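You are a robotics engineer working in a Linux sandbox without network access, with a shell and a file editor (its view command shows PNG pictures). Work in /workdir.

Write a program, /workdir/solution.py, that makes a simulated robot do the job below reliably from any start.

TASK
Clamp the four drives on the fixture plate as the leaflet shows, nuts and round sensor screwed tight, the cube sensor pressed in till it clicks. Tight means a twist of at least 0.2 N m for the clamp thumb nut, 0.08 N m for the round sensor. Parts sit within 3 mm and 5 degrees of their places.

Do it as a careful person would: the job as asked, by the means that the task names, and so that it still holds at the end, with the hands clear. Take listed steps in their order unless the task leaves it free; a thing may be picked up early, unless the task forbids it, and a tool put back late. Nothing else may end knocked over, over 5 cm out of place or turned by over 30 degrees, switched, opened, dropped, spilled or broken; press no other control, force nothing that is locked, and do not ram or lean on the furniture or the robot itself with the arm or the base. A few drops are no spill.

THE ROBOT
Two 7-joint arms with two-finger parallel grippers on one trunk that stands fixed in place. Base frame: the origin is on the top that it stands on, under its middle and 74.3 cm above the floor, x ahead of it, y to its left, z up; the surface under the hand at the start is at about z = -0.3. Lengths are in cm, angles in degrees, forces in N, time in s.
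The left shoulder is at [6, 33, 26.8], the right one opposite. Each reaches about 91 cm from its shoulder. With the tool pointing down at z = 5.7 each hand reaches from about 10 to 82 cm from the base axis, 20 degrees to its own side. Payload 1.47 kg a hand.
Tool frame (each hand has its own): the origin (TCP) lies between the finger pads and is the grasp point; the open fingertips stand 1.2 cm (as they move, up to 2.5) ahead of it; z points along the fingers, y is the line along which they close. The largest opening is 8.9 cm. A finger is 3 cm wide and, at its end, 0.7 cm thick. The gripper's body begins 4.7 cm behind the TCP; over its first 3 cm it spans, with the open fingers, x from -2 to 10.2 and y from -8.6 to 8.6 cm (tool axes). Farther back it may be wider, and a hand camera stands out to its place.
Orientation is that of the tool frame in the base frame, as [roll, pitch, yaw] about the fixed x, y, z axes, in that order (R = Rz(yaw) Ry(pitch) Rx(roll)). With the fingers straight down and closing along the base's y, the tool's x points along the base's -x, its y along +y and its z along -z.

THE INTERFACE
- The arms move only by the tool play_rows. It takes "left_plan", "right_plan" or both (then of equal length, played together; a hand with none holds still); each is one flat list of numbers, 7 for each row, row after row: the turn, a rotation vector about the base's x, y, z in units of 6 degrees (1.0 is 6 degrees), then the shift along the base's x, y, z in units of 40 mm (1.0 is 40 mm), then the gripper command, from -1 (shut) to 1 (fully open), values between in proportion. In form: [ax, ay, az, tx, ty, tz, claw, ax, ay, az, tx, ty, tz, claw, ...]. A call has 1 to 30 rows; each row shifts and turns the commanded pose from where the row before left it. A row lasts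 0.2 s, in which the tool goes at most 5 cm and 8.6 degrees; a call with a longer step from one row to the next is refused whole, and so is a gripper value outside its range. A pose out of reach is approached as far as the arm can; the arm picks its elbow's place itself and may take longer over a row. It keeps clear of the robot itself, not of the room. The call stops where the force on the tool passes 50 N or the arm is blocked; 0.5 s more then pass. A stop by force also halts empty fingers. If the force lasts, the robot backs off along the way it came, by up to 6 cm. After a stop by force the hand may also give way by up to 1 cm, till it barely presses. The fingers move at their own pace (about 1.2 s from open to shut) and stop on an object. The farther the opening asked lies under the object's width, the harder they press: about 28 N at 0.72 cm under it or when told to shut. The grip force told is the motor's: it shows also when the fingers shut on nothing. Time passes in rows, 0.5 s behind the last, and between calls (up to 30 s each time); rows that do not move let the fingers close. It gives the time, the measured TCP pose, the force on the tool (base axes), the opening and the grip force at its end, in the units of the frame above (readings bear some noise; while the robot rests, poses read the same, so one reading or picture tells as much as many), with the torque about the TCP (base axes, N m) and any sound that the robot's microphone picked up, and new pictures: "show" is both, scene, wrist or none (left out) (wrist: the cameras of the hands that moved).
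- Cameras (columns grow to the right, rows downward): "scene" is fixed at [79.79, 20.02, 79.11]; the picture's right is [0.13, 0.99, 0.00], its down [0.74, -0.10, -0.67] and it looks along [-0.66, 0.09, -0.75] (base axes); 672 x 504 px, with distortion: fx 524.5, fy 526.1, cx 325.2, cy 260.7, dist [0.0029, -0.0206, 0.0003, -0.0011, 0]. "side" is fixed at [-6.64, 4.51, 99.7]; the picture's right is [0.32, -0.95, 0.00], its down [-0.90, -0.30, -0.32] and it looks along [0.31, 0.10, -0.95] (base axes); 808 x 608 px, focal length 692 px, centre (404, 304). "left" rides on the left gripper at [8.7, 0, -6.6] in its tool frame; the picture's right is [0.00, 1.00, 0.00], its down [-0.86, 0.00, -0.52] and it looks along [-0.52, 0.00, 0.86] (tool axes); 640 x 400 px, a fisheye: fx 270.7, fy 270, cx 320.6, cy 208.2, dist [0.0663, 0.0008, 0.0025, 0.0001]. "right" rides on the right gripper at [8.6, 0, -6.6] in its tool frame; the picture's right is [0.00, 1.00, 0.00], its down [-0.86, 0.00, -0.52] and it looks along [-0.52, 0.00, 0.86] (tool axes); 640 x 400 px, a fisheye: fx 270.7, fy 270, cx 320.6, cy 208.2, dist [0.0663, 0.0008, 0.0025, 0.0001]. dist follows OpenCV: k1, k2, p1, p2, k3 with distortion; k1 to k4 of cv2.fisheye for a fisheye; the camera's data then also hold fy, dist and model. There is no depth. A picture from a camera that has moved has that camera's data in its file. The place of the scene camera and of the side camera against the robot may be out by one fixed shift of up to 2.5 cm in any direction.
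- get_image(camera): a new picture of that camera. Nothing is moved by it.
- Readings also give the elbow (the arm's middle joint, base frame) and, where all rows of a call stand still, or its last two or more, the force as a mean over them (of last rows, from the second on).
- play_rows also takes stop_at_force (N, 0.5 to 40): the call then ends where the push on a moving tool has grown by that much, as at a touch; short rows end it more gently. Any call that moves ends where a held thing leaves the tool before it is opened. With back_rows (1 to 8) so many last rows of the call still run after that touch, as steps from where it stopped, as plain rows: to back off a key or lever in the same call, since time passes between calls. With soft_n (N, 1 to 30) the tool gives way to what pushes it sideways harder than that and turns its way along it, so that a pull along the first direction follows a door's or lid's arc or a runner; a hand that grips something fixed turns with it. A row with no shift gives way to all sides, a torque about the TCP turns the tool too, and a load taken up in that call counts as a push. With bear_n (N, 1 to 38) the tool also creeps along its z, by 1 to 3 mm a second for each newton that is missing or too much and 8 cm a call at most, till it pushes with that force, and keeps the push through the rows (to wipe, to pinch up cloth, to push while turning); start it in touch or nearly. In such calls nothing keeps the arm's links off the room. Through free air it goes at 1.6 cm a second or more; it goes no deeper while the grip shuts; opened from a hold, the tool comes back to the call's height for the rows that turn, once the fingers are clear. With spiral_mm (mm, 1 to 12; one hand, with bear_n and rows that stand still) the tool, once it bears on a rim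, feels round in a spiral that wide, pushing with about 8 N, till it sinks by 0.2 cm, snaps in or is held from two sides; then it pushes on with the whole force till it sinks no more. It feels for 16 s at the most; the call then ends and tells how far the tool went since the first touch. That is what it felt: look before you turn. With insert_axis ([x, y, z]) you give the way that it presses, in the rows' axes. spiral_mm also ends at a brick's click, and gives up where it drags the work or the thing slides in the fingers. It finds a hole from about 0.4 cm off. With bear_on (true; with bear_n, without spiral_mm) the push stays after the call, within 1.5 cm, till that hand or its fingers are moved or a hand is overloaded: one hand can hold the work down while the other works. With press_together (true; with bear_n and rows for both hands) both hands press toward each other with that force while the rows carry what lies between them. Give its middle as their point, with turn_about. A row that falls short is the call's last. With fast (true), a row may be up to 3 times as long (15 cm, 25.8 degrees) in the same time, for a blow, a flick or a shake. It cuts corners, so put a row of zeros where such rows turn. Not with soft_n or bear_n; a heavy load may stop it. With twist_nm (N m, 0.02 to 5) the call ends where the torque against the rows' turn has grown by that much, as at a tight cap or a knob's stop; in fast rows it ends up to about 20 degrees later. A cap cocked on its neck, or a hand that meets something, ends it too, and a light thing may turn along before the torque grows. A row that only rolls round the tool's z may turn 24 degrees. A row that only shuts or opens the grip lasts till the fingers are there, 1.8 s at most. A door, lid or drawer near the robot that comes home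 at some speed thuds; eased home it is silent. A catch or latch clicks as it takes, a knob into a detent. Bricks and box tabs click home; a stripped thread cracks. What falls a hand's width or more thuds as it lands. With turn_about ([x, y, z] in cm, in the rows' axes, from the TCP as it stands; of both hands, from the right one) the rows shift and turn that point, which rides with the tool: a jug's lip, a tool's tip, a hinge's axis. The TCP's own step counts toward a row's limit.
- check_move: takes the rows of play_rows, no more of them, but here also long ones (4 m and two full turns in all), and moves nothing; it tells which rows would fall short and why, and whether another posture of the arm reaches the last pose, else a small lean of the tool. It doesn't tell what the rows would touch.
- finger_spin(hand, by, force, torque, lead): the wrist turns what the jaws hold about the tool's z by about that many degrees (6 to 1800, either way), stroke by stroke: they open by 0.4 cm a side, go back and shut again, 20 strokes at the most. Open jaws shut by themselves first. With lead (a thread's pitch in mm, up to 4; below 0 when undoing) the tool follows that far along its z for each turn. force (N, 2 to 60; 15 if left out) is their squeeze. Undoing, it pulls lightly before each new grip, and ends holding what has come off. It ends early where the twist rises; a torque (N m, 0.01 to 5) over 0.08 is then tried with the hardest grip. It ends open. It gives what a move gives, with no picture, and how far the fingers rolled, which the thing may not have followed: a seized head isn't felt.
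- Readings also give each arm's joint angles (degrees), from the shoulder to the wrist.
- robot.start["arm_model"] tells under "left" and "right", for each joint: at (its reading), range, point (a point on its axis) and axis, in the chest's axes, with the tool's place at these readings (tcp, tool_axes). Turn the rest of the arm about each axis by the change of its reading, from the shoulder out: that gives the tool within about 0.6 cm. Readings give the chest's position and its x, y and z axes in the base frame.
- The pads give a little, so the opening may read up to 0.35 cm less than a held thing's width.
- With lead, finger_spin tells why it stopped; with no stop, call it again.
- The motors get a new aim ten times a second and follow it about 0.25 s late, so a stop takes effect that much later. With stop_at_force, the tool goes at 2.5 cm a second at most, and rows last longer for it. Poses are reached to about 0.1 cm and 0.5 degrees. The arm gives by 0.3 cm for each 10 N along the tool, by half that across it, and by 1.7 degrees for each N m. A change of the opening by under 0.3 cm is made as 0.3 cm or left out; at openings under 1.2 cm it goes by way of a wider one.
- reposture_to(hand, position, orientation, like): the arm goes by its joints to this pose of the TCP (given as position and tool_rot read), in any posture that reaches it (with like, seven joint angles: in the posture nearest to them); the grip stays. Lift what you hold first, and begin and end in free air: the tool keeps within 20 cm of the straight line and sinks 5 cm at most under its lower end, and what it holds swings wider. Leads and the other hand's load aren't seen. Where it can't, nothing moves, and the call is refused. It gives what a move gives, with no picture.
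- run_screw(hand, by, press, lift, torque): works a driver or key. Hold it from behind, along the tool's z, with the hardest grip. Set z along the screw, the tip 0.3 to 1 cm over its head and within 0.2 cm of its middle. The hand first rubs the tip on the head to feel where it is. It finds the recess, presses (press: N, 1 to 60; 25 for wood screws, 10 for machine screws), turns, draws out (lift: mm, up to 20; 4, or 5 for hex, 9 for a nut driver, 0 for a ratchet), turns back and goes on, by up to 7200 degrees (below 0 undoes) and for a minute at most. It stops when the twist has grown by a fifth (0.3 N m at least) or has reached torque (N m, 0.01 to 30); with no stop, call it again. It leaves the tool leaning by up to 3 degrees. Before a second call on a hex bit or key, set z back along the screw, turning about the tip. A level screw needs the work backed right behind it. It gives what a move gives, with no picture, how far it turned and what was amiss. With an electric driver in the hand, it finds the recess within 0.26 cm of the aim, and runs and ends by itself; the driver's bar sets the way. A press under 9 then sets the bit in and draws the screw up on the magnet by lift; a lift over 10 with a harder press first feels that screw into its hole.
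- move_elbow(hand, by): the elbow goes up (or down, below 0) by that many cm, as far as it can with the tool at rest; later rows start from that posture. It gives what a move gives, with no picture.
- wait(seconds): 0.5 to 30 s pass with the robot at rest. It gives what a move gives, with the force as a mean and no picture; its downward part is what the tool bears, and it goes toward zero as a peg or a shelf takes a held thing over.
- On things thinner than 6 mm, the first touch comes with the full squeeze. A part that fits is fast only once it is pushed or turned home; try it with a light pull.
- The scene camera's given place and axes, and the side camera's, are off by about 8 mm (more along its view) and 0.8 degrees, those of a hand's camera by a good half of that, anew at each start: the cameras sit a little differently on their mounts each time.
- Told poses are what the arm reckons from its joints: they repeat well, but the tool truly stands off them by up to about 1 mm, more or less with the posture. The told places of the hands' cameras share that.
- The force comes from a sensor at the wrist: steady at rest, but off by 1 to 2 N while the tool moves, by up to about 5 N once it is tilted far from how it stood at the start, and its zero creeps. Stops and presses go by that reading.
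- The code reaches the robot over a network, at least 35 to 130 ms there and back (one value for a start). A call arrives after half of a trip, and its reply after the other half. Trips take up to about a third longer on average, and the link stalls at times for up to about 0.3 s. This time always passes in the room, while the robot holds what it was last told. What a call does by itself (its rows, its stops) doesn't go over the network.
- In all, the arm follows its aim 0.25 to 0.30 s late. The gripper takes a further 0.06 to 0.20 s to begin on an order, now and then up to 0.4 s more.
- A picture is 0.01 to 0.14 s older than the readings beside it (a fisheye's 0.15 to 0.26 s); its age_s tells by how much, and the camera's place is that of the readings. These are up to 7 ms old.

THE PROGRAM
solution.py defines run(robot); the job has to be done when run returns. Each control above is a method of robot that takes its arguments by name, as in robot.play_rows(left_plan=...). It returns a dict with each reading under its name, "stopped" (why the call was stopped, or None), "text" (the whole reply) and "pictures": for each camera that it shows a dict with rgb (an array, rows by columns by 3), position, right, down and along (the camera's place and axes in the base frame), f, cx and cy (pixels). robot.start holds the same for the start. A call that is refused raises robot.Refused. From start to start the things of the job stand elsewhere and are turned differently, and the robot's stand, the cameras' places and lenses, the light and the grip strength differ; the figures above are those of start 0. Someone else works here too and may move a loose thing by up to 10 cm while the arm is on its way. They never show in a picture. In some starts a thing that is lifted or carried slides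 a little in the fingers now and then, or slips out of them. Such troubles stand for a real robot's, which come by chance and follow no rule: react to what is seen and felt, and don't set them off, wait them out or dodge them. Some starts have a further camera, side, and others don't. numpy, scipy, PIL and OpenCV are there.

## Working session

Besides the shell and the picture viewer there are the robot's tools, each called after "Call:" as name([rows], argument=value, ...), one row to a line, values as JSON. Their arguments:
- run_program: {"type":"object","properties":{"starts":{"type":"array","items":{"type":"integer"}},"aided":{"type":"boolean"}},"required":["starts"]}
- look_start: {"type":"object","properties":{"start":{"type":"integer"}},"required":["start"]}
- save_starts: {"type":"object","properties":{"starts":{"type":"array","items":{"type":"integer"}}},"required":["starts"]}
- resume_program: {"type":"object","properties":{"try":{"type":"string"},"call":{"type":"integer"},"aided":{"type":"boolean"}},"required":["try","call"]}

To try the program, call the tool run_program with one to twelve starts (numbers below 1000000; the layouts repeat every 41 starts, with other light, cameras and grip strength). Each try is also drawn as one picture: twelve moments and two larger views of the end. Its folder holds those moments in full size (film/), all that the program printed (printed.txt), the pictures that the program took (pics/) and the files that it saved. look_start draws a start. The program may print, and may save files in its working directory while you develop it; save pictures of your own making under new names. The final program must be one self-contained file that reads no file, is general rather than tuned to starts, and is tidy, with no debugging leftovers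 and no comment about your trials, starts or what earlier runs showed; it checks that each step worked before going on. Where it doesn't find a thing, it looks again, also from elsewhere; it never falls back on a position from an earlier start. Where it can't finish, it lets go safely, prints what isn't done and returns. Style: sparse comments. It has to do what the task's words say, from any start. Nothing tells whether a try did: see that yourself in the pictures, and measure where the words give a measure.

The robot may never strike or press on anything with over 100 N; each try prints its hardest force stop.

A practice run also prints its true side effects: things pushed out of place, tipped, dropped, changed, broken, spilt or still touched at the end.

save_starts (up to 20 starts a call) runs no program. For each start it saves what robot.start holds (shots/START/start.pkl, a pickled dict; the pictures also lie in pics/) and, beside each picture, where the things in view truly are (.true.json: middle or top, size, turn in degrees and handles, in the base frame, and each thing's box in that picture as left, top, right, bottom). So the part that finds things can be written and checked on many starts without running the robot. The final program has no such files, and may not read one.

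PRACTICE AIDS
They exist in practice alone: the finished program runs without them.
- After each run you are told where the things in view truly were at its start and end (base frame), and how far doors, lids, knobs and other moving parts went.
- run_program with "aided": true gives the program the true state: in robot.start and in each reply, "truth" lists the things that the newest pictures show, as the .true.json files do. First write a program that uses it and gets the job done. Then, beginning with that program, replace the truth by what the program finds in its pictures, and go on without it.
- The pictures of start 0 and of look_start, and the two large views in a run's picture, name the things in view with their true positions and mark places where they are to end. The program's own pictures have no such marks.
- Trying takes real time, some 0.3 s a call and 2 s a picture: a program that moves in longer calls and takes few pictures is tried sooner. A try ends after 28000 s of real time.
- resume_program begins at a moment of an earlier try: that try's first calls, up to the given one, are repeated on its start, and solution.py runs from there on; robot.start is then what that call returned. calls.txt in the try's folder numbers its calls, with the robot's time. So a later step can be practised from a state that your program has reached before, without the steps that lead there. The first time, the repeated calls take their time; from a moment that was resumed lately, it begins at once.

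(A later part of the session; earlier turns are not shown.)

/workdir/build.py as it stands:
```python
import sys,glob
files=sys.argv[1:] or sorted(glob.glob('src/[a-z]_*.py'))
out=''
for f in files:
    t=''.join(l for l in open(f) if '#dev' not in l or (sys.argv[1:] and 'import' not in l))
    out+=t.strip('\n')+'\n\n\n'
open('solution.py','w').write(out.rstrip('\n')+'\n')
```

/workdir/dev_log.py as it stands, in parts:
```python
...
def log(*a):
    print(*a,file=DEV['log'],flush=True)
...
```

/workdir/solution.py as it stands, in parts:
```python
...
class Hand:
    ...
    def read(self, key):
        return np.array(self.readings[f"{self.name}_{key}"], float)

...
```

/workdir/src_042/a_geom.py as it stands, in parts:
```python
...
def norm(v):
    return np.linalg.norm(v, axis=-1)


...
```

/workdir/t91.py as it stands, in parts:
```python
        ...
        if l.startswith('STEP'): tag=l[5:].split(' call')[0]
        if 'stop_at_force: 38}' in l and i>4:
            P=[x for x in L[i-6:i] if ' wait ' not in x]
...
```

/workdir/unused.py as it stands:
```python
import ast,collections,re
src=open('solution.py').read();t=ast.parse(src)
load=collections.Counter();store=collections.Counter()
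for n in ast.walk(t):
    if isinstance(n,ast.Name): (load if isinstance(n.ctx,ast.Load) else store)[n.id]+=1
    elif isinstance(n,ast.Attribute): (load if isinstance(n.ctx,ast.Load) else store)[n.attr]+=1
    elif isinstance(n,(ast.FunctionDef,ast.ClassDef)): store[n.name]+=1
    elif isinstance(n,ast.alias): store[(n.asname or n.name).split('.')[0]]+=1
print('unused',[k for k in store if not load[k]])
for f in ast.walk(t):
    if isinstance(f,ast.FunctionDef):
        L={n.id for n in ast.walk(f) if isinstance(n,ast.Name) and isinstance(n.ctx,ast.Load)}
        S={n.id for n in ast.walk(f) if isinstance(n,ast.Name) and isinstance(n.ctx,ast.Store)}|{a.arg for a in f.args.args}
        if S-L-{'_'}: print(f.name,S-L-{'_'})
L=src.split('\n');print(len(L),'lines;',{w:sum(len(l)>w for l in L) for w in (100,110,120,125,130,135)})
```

Call:
run_program(starts=[125,134,135,136,137,138,139,140,141,142,143,144], aided=true)

```text
start 125: the program ran to its end; ended at 1375 s after 618 calls; force stops 0; side effects: none; picture: runs/042_start125/film.png
truly, at the start (base frame, cm): fixture plate middle [29.4, 23.4, 5.2], turned -89.0 degrees; comb block middle [46.2, 29.8, 1.1], turned 94.0 degrees; comb block middle [47.1, 16.6, 1.1], turned 91.0 degrees; red test drive middle [29.8, 39.6, 3.7], turned -94.0 degrees; yellow test drive middle [30.2, 44.8, 3.7], turned -94.0 degrees; blue test drive middle [29.6, 37.0, 3.7], turned -94.0 degrees; green test drive middle [30.0, 42.2, 3.7], turned -94.0 degrees; spacer sleeve middle [30.6, 10.0, 3.9], turned -86.0 degrees; spacer sleeve middle [31.0, 4.4, 3.9], turned -86.0 degrees; clamp bar middle [40.4, 30.1, 0.4], turned -84.0 degrees; clamp thumb nut middle [16.3, 21.4, 0.6], turned -146.0 degrees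; clamp thumb nut middle [39.0, 1.5, 0.6], turned 80.0 degrees; round sensor middle [37.9, 9.1, 0.5], turned 113.0 degrees; cube sensor middle [27.0, 10.0, 1.0], turned 19.0 degrees; drive fixture leaflet middle [60.7, 21.7, 12.9], turned -93.0 degrees; memory strip middle [32.4, -6.8, 1.8], turned 1.0 degrees
truly, at the end (base frame, cm): fixture plate middle [29.6, 23.3, 5.2], turned -88.0 degrees; comb block middle [24.7, 23.1, 2.4], turned -88.0 degrees; comb block middle [34.5, 23.4, 2.4], turned 92.0 degrees; red test drive middle [29.5, 27.2, 5.2], turned -88.0 degrees; yellow test drive middle [29.6, 24.5, 5.2], turned -88.0 degrees; blue test drive middle [29.7, 22.0, 5.2], turned -88.0 degrees; green test drive middle [29.8, 19.4, 5.2], turned -88.0 degrees; spacer sleeve middle [29.3, 30.5, 5.1], turned -95.0 degrees; spacer sleeve middle [29.9, 16.1, 5.1], turned -95.0 degrees; clamp bar middle [29.6, 23.3, 9.6], turned -88.0 degrees; clamp thumb nut middle [29.3, 30.5, 10.9], turned -166.0 degrees; clamp thumb nut middle [29.8, 16.1, 10.9], turned 49.0 degrees; round sensor middle [24.6, 15.7, 3.6], turned -149.0 degrees; cube sensor middle [29.6, 23.3, 11.0], turned -88.0 degrees
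Trying again: the round sensor slipped out of the fingers.
The fixture is built.

start 134: the program ran to its end; ended at 1328 s after 594 calls; force stops 0; side effects: none; picture: runs/042_start134/film.png
truly, at the start (base frame, cm): fixture plate middle [21.0, 15.5, 5.0], turned -83.0 degrees; comb block middle [39.1, 31.3, 0.9], turned 124.0 degrees; comb block middle [42.2, -5.1, 0.9], turned -93.0 degrees; red test drive middle [25.2, 31.7, 3.5], turned -92.0 degrees; yellow test drive middle [25.3, 36.9, 3.5], turned -92.0 degrees; blue test drive middle [25.1, 29.1, 3.5], turned -92.0 degrees; green test drive middle [25.2, 34.3, 3.5], turned -92.0 degrees; spacer sleeve middle [34.6, 0.1, 3.6], turned -93.0 degrees; spacer sleeve middle [34.3, -5.5, 3.6], turned -93.0 degrees; clamp bar middle [38.7, 15.1, 0.2], turned -135.0 degrees; clamp thumb nut middle [33.5, -10.5, 0.3], turned -4.0 degrees; clamp thumb nut middle [15.4, -5.2, 0.3], turned 134.0 degrees; round sensor middle [26.7, 1.5, 0.8], turned -21.0 degrees; cube sensor middle [26.6, -4.5, 0.8], turned 31.0 degrees; drive fixture leaflet middle [58.2, 12.8, 12.6], turned -91.0 degrees; peg board middle [28.3, -2.4, 0.5], turned -93.0 degrees
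truly, at the end (base frame, cm): fixture plate middle [21.2, 15.6, 5.0], turned -83.0 degrees; comb block middle [16.4, 15.0, 2.2], turned -83.0 degrees; comb block middle [26.1, 16.1, 2.2], turned 97.0 degrees; red test drive middle [20.8, 19.5, 5.0], turned -83.0 degrees; yellow test drive middle [21.2, 16.8, 5.0], turned -83.0 degrees; blue test drive middle [21.5, 14.3, 5.0], turned -84.0 degrees; green test drive middle [21.8, 11.7, 5.0], turned -83.0 degrees; spacer sleeve middle [20.4, 22.7, 4.8], turned -82.0 degrees; spacer sleeve middle [22.1, 8.5, 4.8], turned -88.0 degrees; clamp bar middle [21.2, 15.7, 9.3], turned -84.0 degrees; clamp thumb nut middle [22.1, 8.4, 10.6], turned -13.0 degrees; clamp thumb nut middle [20.4, 22.7, 10.6], turned 128.0 degrees; round sensor middle [16.9, 7.6, 3.3], turned -21.0 degrees; cube sensor middle [21.2, 15.7, 10.8], turned -83.0 degrees
Trying again: the cube sensor is no longer where it was.
The fixture is built.

start 135: the program ran to its end; ended at 1373 s after 631 calls; force stops 0; side effects: none; picture: runs/042_start135/film.png
truly, at the start (base frame, cm): fixture plate middle [25.6, 14.9, 5.5], turned 15.0 degrees; comb block middle [49.2, 24.3, 1.4], turned 100.0 degrees; comb block middle [47.0, 2.5, 1.4], turned 84.0 degrees; red test drive middle [31.8, 29.4, 4.0], turned -92.0 degrees; yellow test drive middle [32.0, 34.6, 4.0], turned -92.0 degrees; blue test drive middle [31.7, 26.8, 4.0], turned -92.0 degrees; green test drive middle [31.9, 32.0, 4.0], turned -92.0 degrees; spacer sleeve middle [29.3, -0.2, 4.2], turned -71.0 degrees; spacer sleeve middle [31.1, -5.5, 4.2], turned -71.0 degrees; clamp bar middle [41.1, 14.9, 0.8], turned -87.0 degrees; clamp thumb nut middle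 [44.5, -6.3, 0.9], turned 69.0 degrees; clamp thumb nut middle [21.6, -0.6, 1.5], turned 169.0 degrees; round sensor middle [13.3, -15.5, 0.8], turned -6.0 degrees; cube sensor middle [49.2, 14.8, 0.7], turned -124.0 degrees; drive fixture leaflet middle [62.9, 11.4, 13.2], turned -92.0 degrees; peg board middle [24.4, -4.8, 1.0], turned -71.0 degrees
truly, at the end (base frame, cm): fixture plate middle [25.7, 15.0, 5.5], turned 15.0 degrees; comb block middle [24.4, 19.7, 2.7], turned -165.0 degrees; comb block middle [27.0, 10.3, 2.7], turned 15.0 degrees; red test drive middle [22.0, 13.9, 5.5], turned 15.0 degrees; yellow test drive middle [24.5, 14.6, 5.5], turned 15.0 degrees; blue test drive middle [27.0, 15.3, 5.5], turned 15.0 degrees; green test drive middle [29.5, 16.0, 5.5], turned 15.0 degrees; spacer sleeve middle [18.7, 13.1, 5.4], turned -78.0 degrees; spacer sleeve middle [32.7, 16.9, 5.4], turned -82.0 degrees; clamp bar middle [25.6, 14.9, 9.9], turned -165.0 degrees; clamp thumb nut middle [32.6, 16.9, 11.2], turned 30.0 degrees; clamp thumb nut middle [18.7, 13.1, 11.2], turned 138.0 degrees; round sensor middle [34.2, 12.0, 3.9], turned 94.0 degrees; cube sensor middle [25.6, 14.9, 11.3], turned 15.0 degrees
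Trying again: the right arm does not reach [44. 11.  4.].
The fixture is built.

start 136: the program ran to its end; ended at 1362 s after 593 calls; force stops 0; side effects: none; picture: runs/042_start136/film.png
truly, at the start (base frame, cm): fixture plate middle [25.4, 15.7, 4.7], turned 167.0 degrees; comb block middle [46.2, 34.3, 0.6], turned -79.0 degrees; comb block middle [43.4, 6.4, 0.6], turned 88.0 degrees; red test drive middle [27.9, 34.7, 3.2], turned -96.0 degrees; yellow test drive middle [28.5, 39.9, 3.2], turned -96.0 degrees; blue test drive middle [27.6, 32.1, 3.2], turned -96.0 degrees; green test drive middle [28.2, 37.3, 3.2], turned -96.0 degrees; spacer sleeve middle [36.8, 3.3, 3.3], turned -94.0 degrees; spacer sleeve middle [36.4, -2.3, 3.3], turned -94.0 degrees; clamp bar middle [39.3, 17.0, -0.1], turned -90.0 degrees; clamp thumb nut middle [3.2, 10.7, 0.0], turned -25.0 degrees; clamp thumb nut middle [44.1, -5.1, 0.0], turned -39.0 degrees; round sensor middle [39.8, 35.8, -0.1], turned 39.0 degrees; cube sensor middle [16.7, -0.6, -0.1], turned 80.0 degrees; peg board middle [30.4, 0.9, 0.2], turned -94.0 degrees; memory strip middle [29.5, -11.5, 1.2], turned -4.0 degrees
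truly, at the end (base frame, cm): fixture plate middle [25.4, 15.8, 4.7], turned 166.0 degrees; comb block middle [26.6, 20.5, 1.9], turned 166.0 degrees; comb block middle [24.3, 11.0, 1.9], turned -14.0 degrees; red test drive middle [29.2, 14.8, 4.7], turned 166.0 degrees; yellow test drive middle [26.6, 15.5, 4.7], turned 166.0 degrees; blue test drive middle [24.2, 16.1, 4.7], turned 166.0 degrees; green test drive middle [21.7, 16.7, 4.7], turned 166.0 degrees; spacer sleeve middle [32.4, 14.1, 4.5], turned -96.0 degrees; spacer sleeve middle [18.4, 17.5, 4.5], turned -103.0 degrees; clamp bar middle [25.5, 15.8, 9.0], turned -14.0 degrees; clamp thumb nut middle [18.4, 17.5, 10.3], turned -37.0 degrees; clamp thumb nut middle [32.4, 14.1, 10.3], turned -84.0 degrees; round sensor middle [19.4, 22.6, 3.0], turned -1.0 degrees; cube sensor middle [25.5, 15.8, 10.5], turned -14.0 degrees
The fixture is built.

start 137: the program ran to its end; ended at 1539 s after 686 calls; force stops 0; side effects: none; picture: runs/042_start137/film.png
truly, at the start (base frame, cm): fixture plate middle [20.3, 17.3, 5.4], turned 172.0 degrees; comb block middle [43.6, 21.9, 1.3], turned -115.0 degrees; comb block middle [42.0, 3.8, 1.3], turned 78.0 degrees; red test drive middle [27.0, 31.0, 3.9], turned -105.0 degrees; yellow test drive middle [28.3, 36.0, 3.9], turned -105.0 degrees; blue test drive middle [26.3, 28.5, 3.9], turned -105.0 degrees; green test drive middle [27.7, 33.5, 3.9], turned -105.0 degrees; spacer sleeve middle [32.3, -1.1, 4.1], turned -95.0 degrees; spacer sleeve middle [31.9, -6.7, 4.1], turned -95.0 degrees; clamp bar middle [36.9, 18.8, 0.6], turned -97.0 degrees; clamp thumb nut middle [13.8, -7.8, 0.8], turned -132.0 degrees; clamp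 thumb nut middle [26.3, -10.2, 0.8], turned -138.0 degrees; round sensor middle [33.8, 5.1, 0.6], turned 124.0 degrees; cube sensor middle [14.4, 6.3, 0.6], turned -150.0 degrees; drive holder middle [27.3, 32.3, 1.0], turned -105.0 degrees; drive fixture leaflet middle [57.1, 11.9, 13.1], turned -95.0 degrees
truly, at the end (base frame, cm): fixture plate middle [23.7, 17.0, 5.4], turned 171.0 degrees; comb block middle [24.5, 21.9, 2.6], turned 171.0 degrees; comb block middle [23.0, 12.1, 2.6], turned -9.0 degrees; red test drive middle [27.6, 16.4, 5.4], turned 171.0 degrees; yellow test drive middle [25.0, 16.7, 5.4], turned 171.0 degrees; blue test drive middle [22.5, 17.1, 5.4], turned 171.0 degrees; green test drive middle [19.9, 17.5, 5.4], turned 171.0 degrees; spacer sleeve middle [30.8, 16.0, 5.3], turned -103.0 degrees; spacer sleeve middle [16.6, 18.2, 5.3], turned -104.0 degrees; clamp bar middle [23.8, 17.1, 9.7], turned 171.0 degrees; clamp thumb nut middle [16.6, 18.1, 11.1], turned -171.0 degrees; clamp thumb nut middle [30.8, 15.9, 11.1], turned -169.0 degrees; round sensor middle [17.2, 23.3, 3.8], turned -143.0 degrees; cube sensor middle [23.8, 17.1, 11.2], turned -99.0 degrees
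Trying again: the round sensor slipped out of the fingers.
Trying again: the clamp bar slipped out of the fingers.
The fixture is built.

start 138: the program ran to its end; ended at 1309 s after 550 calls; force stops 0; side effects: none; picture: runs/042_start138/film.png
truly, at the start (base frame, cm): fixture plate middle [17.4, 13.5, 5.0], turned 114.0 degrees; comb block middle [46.5, 22.6, 0.9], turned -103.0 degrees; comb block middle [46.5, 5.0, 0.9], turned 90.0 degrees; red test drive middle [29.2, 31.2, 3.5], turned -89.0 degrees; yellow test drive middle [29.2, 36.4, 3.5], turned -89.0 degrees; blue test drive middle [29.3, 28.6, 3.5], turned -89.0 degrees; green test drive middle [29.2, 33.8, 3.5], turned -89.0 degrees; spacer sleeve middle [25.8, -2.6, 3.7], turned -93.0 degrees; spacer sleeve middle [25.6, -8.2, 3.7], turned -93.0 degrees; clamp bar middle [40.1, 21.1, 0.2], turned 95.0 degrees; clamp thumb nut middle [34.5, -9.6, 0.4], turned -87.0 degrees; clamp thumb nut middle [30.8, 9.8, 0.4], turned -41.0 degrees; round sensor middle [37.1, 1.6, 0.3], turned 167.0 degrees; cube sensor middle [9.4, -8.7, 0.5], turned -171.0 degrees; drive fixture leaflet middle [60.1, 14.0, 12.7], turned -88.0 degrees; memory strip middle [31.0, -17.0, 1.6], turned 2.0 degrees
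truly, at the end (base frame, cm): fixture plate middle [17.2, 13.6, 5.0], turned 114.0 degrees; comb block middle [21.6, 15.6, 2.2], turned 114.0 degrees; comb block middle [12.8, 11.5, 2.2], turned -66.0 degrees; red test drive middle [18.8, 9.9, 5.0], turned 115.0 degrees; yellow test drive middle [17.8, 12.3, 5.0], turned 115.0 degrees; blue test drive middle [16.7, 14.7, 5.0], turned 114.0 degrees; green test drive middle [15.6, 17.1, 5.0], turned 115.0 degrees; spacer sleeve middle [20.1, 7.0, 4.9], turned -89.0 degrees; spacer sleeve middle [14.3, 20.1, 4.9], turned -125.0 degrees; clamp bar middle [17.2, 13.5, 9.4], turned 114.0 degrees; clamp thumb nut middle [20.1, 7.0, 10.7], turned -110.0 degrees; clamp thumb nut middle [14.2, 20.1, 10.7], turned -64.0 degrees; round sensor middle [18.9, 22.4, 3.4], turned -51.0 degrees; cube sensor middle [17.2, 13.5, 10.8], turned -156.0 degrees
truly, parts that move: laser marker power switch turns from -7 (shut) to 7 (open) degrees: -7 at the start, -7 to -7 on the way, -7 at the end
The fixture is built.

start 139: the program ran to its end; ended at 1458 s after 666 calls; force stops 0; side effects: none; picture: runs/042_start139/film.png
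truly, at the start (base frame, cm): fixture plate middle [28.1, 12.4, 5.5], turned -88.0 degrees; comb block middle [44.7, 27.3, 1.4], turned 97.0 degrees; comb block middle [44.9, 5.0, 1.4], turned 96.0 degrees; red test drive middle [28.3, 29.7, 4.0], turned -92.0 degrees; yellow test drive middle [28.6, 34.9, 4.0], turned -92.0 degrees; blue test drive middle [28.2, 27.1, 4.0], turned -92.0 degrees; green test drive middle [28.4, 32.3, 4.0], turned -92.0 degrees; spacer sleeve middle [38.2, -0.6, 4.1], turned -82.0 degrees; spacer sleeve middle [39.0, -6.2, 4.1], turned -82.0 degrees; clamp bar middle [39.7, 20.4, 0.7], turned -93.0 degrees; clamp thumb nut middle [12.8, 0.5, 0.8], turned -176.0 degrees; clamp thumb nut middle [43.4, -15.2, 0.8], turned -31.0 degrees; round sensor middle [18.5, -2.0, 0.7], turned 113.0 degrees; cube sensor middle [15.0, 12.7, 0.7], turned 100.0 degrees; drive fixture leaflet middle [59.0, 16.3, 13.2], turned -91.0 degrees; peg board middle [32.4, -4.3, 1.0], turned -82.0 degrees
truly, at the end (base frame, cm): fixture plate middle [28.0, 12.5, 5.5], turned -88.0 degrees; comb block middle [23.1, 12.4, 2.7], turned -89.0 degrees; comb block middle [32.9, 12.7, 2.7], turned 91.0 degrees; red test drive middle [27.9, 16.5, 5.5], turned -88.0 degrees; yellow test drive middle [27.9, 13.9, 5.5], turned -88.0 degrees; blue test drive middle [28.0, 11.2, 5.5], turned -88.0 degrees; green test drive middle [28.0, 8.7, 5.5], turned -88.0 degrees; spacer sleeve middle [27.8, 19.7, 5.3], turned -89.0 degrees; spacer sleeve middle [28.2, 5.3, 5.3], turned -82.0 degrees; clamp bar middle [28.1, 12.6, 9.8], turned -88.0 degrees; clamp thumb nut middle [28.2, 5.3, 11.1], turned -175.0 degrees; clamp thumb nut middle [27.8, 19.7, 11.1], turned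 -41.0 degrees; round sensor middle [23.0, 5.0, 3.9], turned 177.0 degrees; cube sensor middle [28.1, 12.6, 11.3], turned 2.0 degrees
Trying again: the round sensor slipped out of the fingers.
Trying again: the blue drive slipped out of the fingers.
The fixture is built.

start 140: the program ran to its end; ended at 1535 s after 709 calls; force stops 0; side effects: none; picture: runs/042_start140/film.png
truly, at the start (base frame, cm): fixture plate middle [21.2, 16.6, 5.1], turned -86.0 degrees; comb block middle [7.8, 18.9, 1.0], turned -84.0 degrees; comb block middle [39.1, 3.6, 1.0], turned 98.0 degrees; red test drive middle [21.9, 32.3, 3.6], turned -90.0 degrees; yellow test drive middle [21.9, 37.5, 3.6], turned -90.0 degrees; blue test drive middle [22.0, 29.7, 3.6], turned -90.0 degrees; green test drive middle [21.9, 34.9, 3.6], turned -90.0 degrees; spacer sleeve middle [32.0, 3.6, 3.7], turned -85.0 degrees; spacer sleeve middle [32.5, -2.0, 3.7], turned -85.0 degrees; clamp bar middle [33.9, 32.5, 0.3], turned -85.0 degrees; clamp thumb nut middle [23.0, -8.0, 0.4], turned -35.0 degrees; clamp thumb nut middle [9.2, -6.2, 0.4], turned -96.0 degrees; round sensor middle [23.9, 2.7, 0.9], turned 130.0 degrees; cube sensor middle [36.7, 18.0, 0.3], turned 146.0 degrees; drive fixture leaflet middle [52.2, 19.6, 12.7], turned -87.0 degrees; peg board middle [26.1, 0.2, 0.6], turned -85.0 degrees
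truly, at the end (base frame, cm): fixture plate middle [21.6, 16.5, 5.1], turned -85.0 degrees; comb block middle [26.5, 16.9, 2.3], turned 94.0 degrees; comb block middle [16.7, 16.0, 2.3], turned -85.0 degrees; red test drive middle [21.4, 20.3, 5.1], turned -85.0 degrees; yellow test drive middle [21.5, 17.8, 5.1], turned -85.0 degrees; blue test drive middle [21.8, 15.1, 5.1], turned -85.0 degrees; green test drive middle [21.9, 12.6, 5.1], turned -85.0 degrees; spacer sleeve middle [21.0, 23.6, 4.9], turned -85.0 degrees; spacer sleeve middle [22.2, 9.3, 4.9], turned -79.0 degrees; clamp bar middle [21.7, 16.5, 9.4], turned -85.0 degrees; clamp thumb nut middle [21.0, 23.7, 10.7], turned -88.0 degrees; clamp thumb nut middle [22.2, 9.3, 10.7], turned -110.0 degrees; round sensor middle [17.1, 8.7, 3.4], turned 74.0 degrees; cube sensor middle [21.7, 16.5, 10.9], turned -85.0 degrees
Trying again: the second comb is no longer where it was.
The fixture is built.

start 141: the program ran to its end; ended at 1275 s after 584 calls; force stops 0; side effects: none; picture: runs/042_start141/film.png
truly, at the start (base frame, cm): fixture plate middle [32.8, 28.0, 5.0], turned -153.0 degrees; comb block middle [43.1, 45.9, 0.9], turned -150.0 degrees; comb block middle [48.1, 34.2, 0.9], turned -79.0 degrees; red test drive middle [28.4, 44.9, 3.5], turned -93.0 degrees; yellow test drive middle [28.6, 50.1, 3.5], turned -93.0 degrees; blue test drive middle [28.3, 42.3, 3.5], turned -93.0 degrees; green test drive middle [28.5, 47.5, 3.5], turned -93.0 degrees; spacer sleeve middle [37.8, 9.3, 3.6], turned -92.0 degrees; spacer sleeve middle [37.6, 3.7, 3.6], turned -92.0 degrees; clamp bar middle [4.1, 15.2, 0.2], turned 79.0 degrees; clamp thumb nut middle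 [31.6, 9.6, 0.9], turned -92.0 degrees; clamp thumb nut middle [44.5, 6.0, 0.3], turned 13.0 degrees; round sensor middle [23.4, 12.9, 0.6], turned 88.0 degrees; cube sensor middle [32.1, 2.7, 0.8], turned -13.0 degrees; memory strip middle [29.6, -3.1, 1.5], turned -4.0 degrees; peg board middle [31.5, 6.7, 0.5], turned -92.0 degrees
truly, at the end (base frame, cm): fixture plate middle [32.9, 28.0, 5.0], turned -153.0 degrees; comb block middle [35.1, 23.7, 2.2], turned 27.0 degrees; comb block middle [30.7, 32.4, 2.2], turned -153.0 degrees; red test drive middle [36.4, 29.7, 5.0], turned -153.0 degrees; yellow test drive middle [34.1, 28.6, 5.0], turned -153.0 degrees; blue test drive middle [31.8, 27.4, 5.0], turned -153.0 degrees; green test drive middle [29.4, 26.2, 5.0], turned -153.0 degrees; spacer sleeve middle [39.3, 31.3, 4.8], turned -96.0 degrees; spacer sleeve middle [26.5, 24.8, 4.8], turned -94.0 degrees; clamp bar middle [33.0, 28.1, 9.3], turned -153.0 degrees; clamp thumb nut middle [39.3, 31.3, 10.6], turned -106.0 degrees; clamp thumb nut middle [26.5, 24.7, 10.6], turned -12.0 degrees; round sensor middle [23.9, 29.3, 3.3], turned -20.0 degrees; cube sensor middle [33.0, 28.1, 10.8], turned -63.0 degrees
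Trying again: the first comb is no longer where it was.
Trying again: the second thumb nut slipped out of the fingers.
The fixture is built.

start 142: the program ran to its end; ended at 1330 s after 614 calls; force stops 0; side effects: none; picture: runs/042_start142/film.png
truly, at the start (base frame, cm): fixture plate middle [26.3, 19.2, 5.3], turned -83.0 degrees; comb block middle [41.1, 37.1, 1.2], turned 108.0 degrees; comb block middle [43.7, 6.7, 1.2], turned 88.0 degrees; red test drive middle [25.3, 34.8, 3.8], turned -87.0 degrees; yellow test drive middle [25.0, 40.0, 3.8], turned -87.0 degrees; blue test drive middle [25.4, 32.2, 3.8], turned -87.0 degrees; green test drive middle [25.1, 37.4, 3.8], turned -87.0 degrees; spacer sleeve middle [36.9, 3.7, 3.9], turned -81.0 degrees; spacer sleeve middle [37.8, -1.8, 3.9], turned -81.0 degrees; clamp bar middle [36.9, 21.9, 0.5], turned -86.0 degrees; clamp thumb nut middle [10.6, 21.0, 0.6], turned 160.0 degrees; clamp thumb nut middle [27.7, -0.5, 1.2], turned 95.0 degrees; round sensor middle [43.0, 18.5, 0.6], turned 93.0 degrees; cube sensor middle [33.6, 2.1, 1.1], turned 27.0 degrees; peg board middle [31.3, 0.0, 0.8], turned -81.0 degrees; memory strip middle [32.3, -10.6, 1.8], turned 7.0 degrees
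truly, at the end (base frame, cm): fixture plate middle [26.3, 19.1, 5.3], turned -83.0 degrees; comb block middle [31.2, 19.7, 2.5], turned 97.0 degrees; comb block middle [21.6, 18.5, 2.5], turned -83.0 degrees; red test drive middle [26.0, 23.0, 5.3], turned -83.0 degrees; yellow test drive middle [26.3, 20.4, 5.3], turned -83.0 degrees; blue test drive middle [26.6, 17.8, 5.3], turned -83.0 degrees; green test drive middle [27.0, 15.3, 5.3], turned -83.0 degrees; spacer sleeve middle [25.5, 26.3, 5.1], turned -82.0 degrees; spacer sleeve middle [27.3, 12.0, 5.1], turned -84.0 degrees; clamp bar middle [26.4, 19.0, 9.6], turned 97.0 degrees; clamp thumb nut middle [27.3, 12.0, 10.9], turned 164.0 degrees; clamp thumb nut middle [25.4, 26.3, 10.9], turned 69.0 degrees; round sensor middle [22.1, 11.1, 3.6], turned -125.0 degrees; cube sensor middle [26.4, 19.0, 11.1], turned -83.0 degrees
Trying again: the round sensor is no longer where it was.
Trying again: the clamp bar slipped out of the fingers.
Trying again: the first thumb nut slipped out of the fingers.
The fixture is built.

start 143: the program ran to its end; ended at 1570 s after 737 calls; force stops 0; side effects: none; picture: runs/042_start143/film.png
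truly, at the start (base frame, cm): fixture plate middle [29.8, 24.9, 5.4], turned -91.0 degrees; comb block middle [47.6, 25.8, 1.2], turned -111.0 degrees; comb block middle [47.1, 12.6, 1.2], turned -78.0 degrees; red test drive middle [25.9, 42.3, 3.8], turned -90.0 degrees; yellow test drive middle [25.9, 47.5, 3.8], turned -90.0 degrees; blue test drive middle [25.9, 39.7, 3.8], turned -90.0 degrees; green test drive middle [25.9, 44.9, 3.8], turned -90.0 degrees; spacer sleeve middle [37.3, 10.9, 4.0], turned -93.0 degrees; spacer sleeve middle [37.0, 5.3, 4.0], turned -93.0 degrees; clamp bar middle [10.7, 18.3, 0.6], turned 131.0 degrees; clamp thumb nut middle [17.7, 34.1, 0.7], turned 171.0 degrees; clamp thumb nut middle [28.9, 0.1, 0.7], turned -132.0 degrees; round sensor middle [26.8, 9.3, 1.2], turned -153.0 degrees; cube sensor middle [46.5, -0.6, 0.5], turned 36.0 degrees; memory strip middle [31.7, -5.3, 1.9], turned -1.0 degrees; memory strip middle [31.6, -7.7, 1.9], turned -1.0 degrees
truly, at the end (base frame, cm): fixture plate middle [29.7, 25.1, 5.4], turned -92.0 degrees; comb block middle [24.9, 25.3, 2.5], turned -92.0 degrees; comb block middle [34.6, 25.0, 2.5], turned 88.0 degrees; red test drive middle [29.8, 29.0, 5.3], turned -92.0 degrees; yellow test drive middle [29.8, 26.4, 5.3], turned -92.0 degrees; blue test drive middle [29.7, 23.8, 5.3], turned -92.0 degrees; green test drive middle [29.6, 21.2, 5.3], turned -92.0 degrees; spacer sleeve middle [29.9, 32.3, 5.2], turned -78.0 degrees; spacer sleeve middle [29.6, 17.9, 5.2], turned -89.0 degrees; clamp bar middle [29.7, 25.1, 9.7], turned 88.0 degrees; clamp thumb nut middle [29.5, 17.9, 11.0], turned 150.0 degrees; clamp thumb nut middle [30.0, 32.3, 11.0], turned -145.0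 degrees; round sensor middle [24.3, 17.8, 3.7], turned 69.0 degrees; cube sensor middle [29.7, 25.1, 11.2], turned 88.0 degrees
Trying again: the second comb slipped out of the fingers.
Trying again: the cube sensor is no longer where it was.
The fixture is built.

start 144: the program ran to its end; ended at 1434 s after 716 calls; force stops 0; side effects: none; picture: runs/042_start144/film.png
truly, at the start (base frame, cm): fixture plate middle [13.5, 14.7, 5.3], turned 15.0 degrees; comb block middle [41.9, 13.4, 1.2], turned 96.0 degrees; comb block middle [41.1, -0.4, 1.2], turned 111.0 degrees; red test drive middle [27.5, 30.6, 3.8], turned -86.0 degrees; yellow test drive middle [27.1, 35.8, 3.8], turned -86.0 degrees; blue test drive middle [27.7, 28.0, 3.8], turned -86.0 degrees; green test drive middle [27.3, 33.2, 3.8], turned -86.0 degrees; spacer sleeve middle [34.1, 1.3, 4.0], turned -86.0 degrees; spacer sleeve middle [34.6, -4.3, 4.0], turned -86.0 degrees; clamp bar middle [34.1, 14.6, 0.5], turned -109.0 degrees; clamp thumb nut middle [35.1, -10.0, 0.7], turned -20.0 degrees; clamp thumb nut middle [22.6, -4.1, 1.3], turned 173.0 degrees; round sensor middle [12.5, -10.5, 0.6], turned 118.0 degrees; cube sensor middle [11.0, -1.0, 0.5], turned -3.0 degrees; drive fixture leaflet middle [56.3, 20.3, 13.0], turned -82.0 degrees; drive holder middle [27.4, 31.9, 0.9], turned -86.0 degrees
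truly, at the end (base frame, cm): fixture plate middle [13.7, 14.9, 5.3], turned 17.0 degrees; comb block middle [12.3, 19.6, 2.5], turned -163.0 degrees; comb block middle [15.1, 10.2, 2.5], turned 17.0 degrees; red test drive middle [9.9, 13.7, 5.3], turned 17.0 degrees; yellow test drive middle [12.4, 14.5, 5.3], turned 17.0 degrees; blue test drive middle [14.9, 15.3, 5.3], turned 17.0 degrees; green test drive middle [17.4, 16.0, 5.3], turned 17.0 degrees; spacer sleeve middle [6.7, 12.9, 5.2], turned -41.0 degrees; spacer sleeve middle [20.7, 17.0, 5.2], turned -80.0 degrees; clamp bar middle [13.7, 15.0, 9.6], turned -163.0 degrees; clamp thumb nut middle [20.6, 17.0, 11.0], turned -80.0 degrees; clamp thumb nut middle [6.8, 12.8, 11.0], turned 152.0 degrees; round sensor middle [22.3, 12.0, 3.7], turned -46.0 degrees; cube sensor middle [13.7, 15.0, 11.1], turned -164.0 degrees
Trying again: the cube sensor slipped out of the fingers.
The fixture is built.
```

```bash
cd /workdir; grep -B7 -A2 "does not reach" runs/042_start135/log.txt | sed -E 's/ T\[[^]]*\]//; s/play_r/p/; s/stop_at_force: //; s/^ +//; s/ +/ /g' | cut -c1-260; grep -h "^END" runs/042*/log.txt | tr '\n' ';'; echo; grep -c "find .* False" runs/042*/log.txt | tr '\n' ' '; grep -h "LOCATED" runs/042*/log.txt | cut -c1-110
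```

```text
#507 1197.4 r repost p[46.71,16.44,19.94] r[162.3,-15.4,69.3] F[-0.4,-1.7,-1.1] w1.59/27.9 q[51,22,3,100,-22,41,1] d2 
#508 1199.5 r repost p[44.38,10.43,17.03] r[-179.7,34.0,90.3] F[-0.6,-1.2,0.3] w1.59/28.0 q[57,56,-1,44,-18,109,-35] d4 
load v90 close e0.41 n42 wide e0.41 by [ 0.01 -0.02 -0. ] 0.1 off[-0.03 0.01 0.09] yaw0.2 tilt0.2/0
#512 1206.8 r p27 {5.0} p[44.41,10.44,3.82] r[-179.8,33.9,90.3] F[-0.4,-1.3,0.3] w1.59/27.6 
load v91 close e0.36 n42 wide e0.36 by [-0.02 0. 0.24] 11.8 off[-0.02 -0.15 -0.03] yaw0.2 tilt11.7/0
offer [44.42 10.96 2.7 ]
#515 1209.1 r p2 {8} p[44.31,10.64,3.74] r[-179.9,41.3,90.0] F[-0.3,-1.3,0.2] w1.59/28.5 right hand out of reach, approached as far as the arm can: row 2 (row 2: the arm is stretched; short by 0.3 cm and 4.0 degrees)
TROUBLE the right arm does not reach [44. 11. 4.]
#516 1210.8 r p5 {30} p[44.31,10.64,6.26] r[-179.9,41.2,90.0] F[-0.6,-1.6,0.3] w1.59/27.7 
#517 1212.4 r p7 p[44.15,10.49,11.63] r[179.8,41.0,90.0] F[-0.9,-1.4,0.3] w1.59/27.5 right hand out of reach, approached as far as the arm can: row 4 (row 4: the arm is stretched; short by 0.8 cm and 0.0 degrees)
TROUBLE the right arm does not reach [44. 11. 17.]
#518 1214.0 r p6 {30} p[44.12,10.34,13.3] r[179.6,40.9,89.9] F[-0.7,-1.2,0.8] w1.59/27.5 right hand out of reach, approached as far as the arm can: row 5 (row 5: the arm is stretched; short by 0.4 cm and 0.0 degrees)
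TROUBLE the right arm does not reach [44. 10. 14.]
#519 1215.8 r p6 {30} p[44.01,10.19,15.39] r[179.5,40.7,90.0] F[-0.9,-1.4,0.2] w1.59/28.2 right hand out of reach, approached as far as the arm can: row 6 (row 6: the arm is stretched; short by 0.5 cm and 0.0 degrees)
TROUBLE the right arm does not reach [44. 10. 16.]
#520 1217.3 r p4 {30} p[43.93,10.0,16.97] r[179.4,40.4,90.0] F[-0.8,-1.4,0.4] w1.59/27.6 
#521 1219.1 r repost p[45.47,9.52,21.44] r[168.8,31.2,88.8] F[-0.3,-1.5,0.0] w1.59/27.6 q[62,41,-6,64,-22,96,-34] d1 
END t 1375.0 real 2379 MB 357;END t 1328.3 real 2342 MB 412;END t 1372.8 real 2506 MB 382;END t 1362.4 real 2392 MB 358;END t 1538.5 real 2649 MB 375;END t 1308.9 real 2345 MB 359;END t 1457.8 real 2564 MB 361;END t 1535.2 real 2651 MB 421;END t 1275.0 real 2338 MB 349;END t 1329.8 real 2386 MB 417;END t 1570.2 real 2604 MB 410;END t 1433.9 real 2503 MB 460;
runs/042_start125/log.txt:0 runs/042_start134/log.txt:0 runs/042_start135/log.txt:0 runs/042_start136/log.txt:0 runs/042_start137/log.txt:0 runs/042_start138/log.txt:1 runs/042_start139/log.txt:0 runs/042_start140/log.txt:0 runs/042_start141/log.txt:0 runs/042_start142/log.txt:0 runs/042_start143/log.txt:0 runs/042_start144/log.txt:0 LOCATED round sensor [38.65 11.33  0.54] off[ 0.05 -0.07  0.04] yaw-1.2 tilt92.1/93
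LOCATED cube sensor [40.31  1.63  0.2 ] off[ 0.11 -0.07  0.  ] yaw67.7 tilt90.3/90
LOCATED cube sensor [44.32  8.18  0.77] off[-0.08 -0.02  0.07] yaw-17.4 tilt90.8/90
LOCATED fixture plate [23.63 16.92  5.32] off[-0.07  0.02 -0.08] yaw0.2 tilt0.0/0
LOCATED round sensor [32.67  5.34  1.34] off[-0.13  0.04 -0.06] yaw-48.6 tilt0.6/0
LOCATED clamp bar [36.96 18.76  0.51] off[-0.04 -0.04 -0.09] yaw-0.1 tilt0.2/0
LOCATED round sensor [14.21 -5.94  0.81] off[0.01 0.06 0.11] yaw6.8 tilt91.9/93
LOCATED blue drive [28.25 27.13  4.05] off[-0.05 -0.07  0.05] yaw0.2 tilt0.2/0
LOCATED second comb [ 1.06 19.35  0.9 ] off[ 0.26 -0.05 -0.1 ] yaw-0.1 tilt0.4/0
LOCATED first comb [46.99 39.41  0.96] off[-0.11  0.11  0.06] yaw-0.0 tilt1.3/0
LOCATED second thumb nut [44.59  6.    0.33] off[-0.01  0.1   0.03] yaw54.8 tilt0.3/0
LOCATED round sensor [43.3  27.17  0.58] off[ 0.   -0.03  0.08] yaw6.4 tilt92.5/93
LOCATED clamp bar [36.9  22.3   0.48] off[ 0.    0.   -0.02] yaw-7.7 tilt0.1/0
LOCATED first thumb nut [27.85 -0.51  1.35] off[ 0.05 -0.01  0.15] yaw-22.8 tilt0.5/0
LOCATED second comb [49.29 12.85  0.78] off[-0.01  0.05  0.08] yaw-0.1 tilt89.8/90
LOCATED cube sensor [45.71 -7.68  0.65] off[0.11 0.02 0.15] yaw5.3 tilt93.0/90
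LOCATED cube sensor [22.43  8.96  0.46] off[ 0.03 -0.04 -0.04] yaw-2.1 tilt92.3/90
```

```bash
cd /workdir && grep -h " finger " runs/042*/log.txt | grep "torque asked" | sed -E 's/.*\{(by[^}]*)\}.* T(\[[^]]*\]).*d0 /\1 \2 /' | cut -c1-260 | sed -E 's/by: [0-9]+,//' | awk 'NR<=4'; echo; grep -h " finger " runs/042*/log.txt | grep -c "torque asked"; grep -h -o "heard: [a-z ,]*" runs/042*/log.txt | sort | uniq -c; python3 - <<'E'
import glob,re,numpy as np
for f in sorted(glob.glob('runs/042*/log.txt')):
    F=[]
    for l in open(f):
        if l.startswith('STEP'): tag=' '.join(l.split()[1:3])
        m=re.search(r' F(\[[^]]*\])',l)
        if m: F.append((round(np.linalg.norm(eval(m[1]))),globals().get('tag')))
    print(f[14:17],max(F),max(x for x in F if x[1] and x[1]!='cube sensor'),end=' | ')
E
```

```text
torque: 0.12,lead: 0.6 [0.03,-0.02,0.01] fingers rolled: 31.0 | strokes: 2 | stopped: the twist at the wrist rose to the torque asked for
torque: 0.3,lead: 1.1 [0.0,-0.02,-0.02] fingers rolled: 206.0 | strokes: 5 | stopped: the twist at the wrist rose to the torque asked for
torque: 0.3,lead: 1.1 [-0.09,0.04,-0.02] fingers rolled: 322.0 | strokes: 4 | stopped: the twist at the wrist rose to the torque asked for
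torque: 0.12,lead: 0.6 [-0.01,0.02,-0.01] fingers rolled: 30.0 | strokes: 2 | stopped: the twist at the wrist rose to the torque asked for

36
     12 heard: snap
      1 heard: thud Traceback (most recent call last):
  File "<stdin>", line 8, in <module>
TypeError: '>' not supported between instances of 'str' and 'NoneType'
```

```bash
cd /workdir && diff -r src src_042 && echo same; python3 build.py && python3 unused.py; wc solution.py; python3 -c "import ast;ast.parse(open('solution.py').read())"; grep -n "truth\|open(\|imwrite\|pickle\|DEBUG\|dbg" solution.py | head
```

```text
same
unused ['run', '__init__', '_']
sight_load {'self'}
offer {'self'}
screw {'self'}
press {'self'}
2390 lines; {100: 202, 110: 90, 120: 0, 125: 0, 130: 0, 135: 0}
  2389  14446 116724 solution.py
```

```bash
cd /workdir && ls; ls src; grep -n "def sight_load" -A75 src/*.py | head -130
```

```text
__pycache__
b.sh
ba0.py
base0.py
bench.py
bshow.py
build.py
cams1.pkl
cases
crop.py
dev_log.py
dev_truth.py
dv.py
e2.py
ed.py
exp_arm.py
exp_drag.py
exp_drop.py
exp_flip.py
exp_nut.py
exp_stuck.py
fails.py
lb.sh
lc.sh
lg.sh
loc.py
ls.sh
m2.py
m3.py
meas.py
mk.sh
mont.py
mounts.pkl
mv.py
pics
plot_lay.py
resume.py
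rp.py
runs
sh.py
shots
solution.py
solution_041_clean.py
src
src_016
src_022
src_024
src_029
src_034
src_035
src_037
src_038
src_040
src_042
start0
t1.py
t10.py
t100.py
t101.py
t102.py
t103.py
t11.py
t12.py
t13.py
t14.py
t15.py
t16.py
t17.py
t18.py
t19.py
t2.py
t20.py
t21.py
t22.py
t23.py
t24.py
t25.py
t26.py
t27.py
t28.py
t29.py
t3.py
t30.py
t31.py
t32.py
t33.py
t34.py
t35.py
t36.py
t37.py
t37b.py
t38.py
t39.py
t4.py
t40.py
t41.py
t42.py
t43.py
t44.py
t45.py
t46.py
t47.py
t48.py
t49.py
t5.py
t50.py
t51.py
t52.py
t53.py
t54.py
t55.py
t56.py
t57.py
t58.py
t59.py
t6.py
t60.py
t61.py
t62.py
t63.py
t64.py
t65.py
t66.py
t67.py
t68.py
t69.py
t7.py
t70.py
t71.py
t71b.py
t72.py
t73.py
t74.py
t75.py
t76.py
t77.py
t78.py
t79.py
t8.py
t80.py
t81.py
t82.py
t83.py
t84.py
t85.py
t86.py
t87.py
t88.py
t89.py
t9.py
t90.py
t91.py
t92.py
t93.py
t94.py
t95.py
t96.py
t97.py
t98.py
t99.py
tr.py
unused.py
v
x1.py
x2.py
x3.py
x4.py
x5.py
x6.py
a_geom.py
b_arm.py
c_shapes.py
d_vision.py
f_world.py
g_motion.py
h_finding.py
k_grasps.py
m_looking.py
n_job.py
src/m_looking.py:235:    def sight_load(self, hand, view):
src/m_looking.py-236-        """Refines how the held part sits between the pads, where it can slide down and pivot."""
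src/m_looking.py-237-        shape, T, axes = hand.load.shape, view.tool @ hand.held, view.tool[:3, :3]
src/m_looking.py-238-        overlap = tip_reach(hand.opening) - apply(hand.held, shape.corners)[:, 2].min()
src/m_looking.py-239-        slides = [about(view.tool[:3, 3], turn(axes[:, 1], angle)) @ pose(drop * axes @ hand.sag)
src/m_looking.py-240-                  for drop in np.arange(0, np.clip(overlap - 0.6, 1.0, 2.5), 0.29) for angle in (0, -4.5, 4.5)]
src/m_looking.py-241-        steady = Fit([view], shape, T, leeway((0.06, 0.03), 0.01, (0.1, 0.4), 0.2, axes))
src/m_looking.py-242-        slid = [Fit([view], shape, slide @ T, leeway((0.06, 0.03), 0.08, (0.1, 0.7), 0.2, axes)) for slide in slides]
src/m_looking.py-243-        best = max([steady] + slid,
src/m_looking.py-244-                   key=lambda fit: fit.firmness + fit.score + 0.12 * (fit is steady) - gap(T, fit.pose)[1] / 50)
src/m_looking.py-245-        self.note = steady, best, best is not steady  #dev
src/m_looking.py-246-        if best.edges < 0.4:
src/m_looking.py-247-            best = Fit([view], shape, T, leeway((0.35, 0.02), 0.35, (0.2, 7), 0.2, axes))
src/m_looking.py-248-        if best.edges > 0.4:
src/m_looking.py-249-            hand.held = inv(view.tool) @ best.pose
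```

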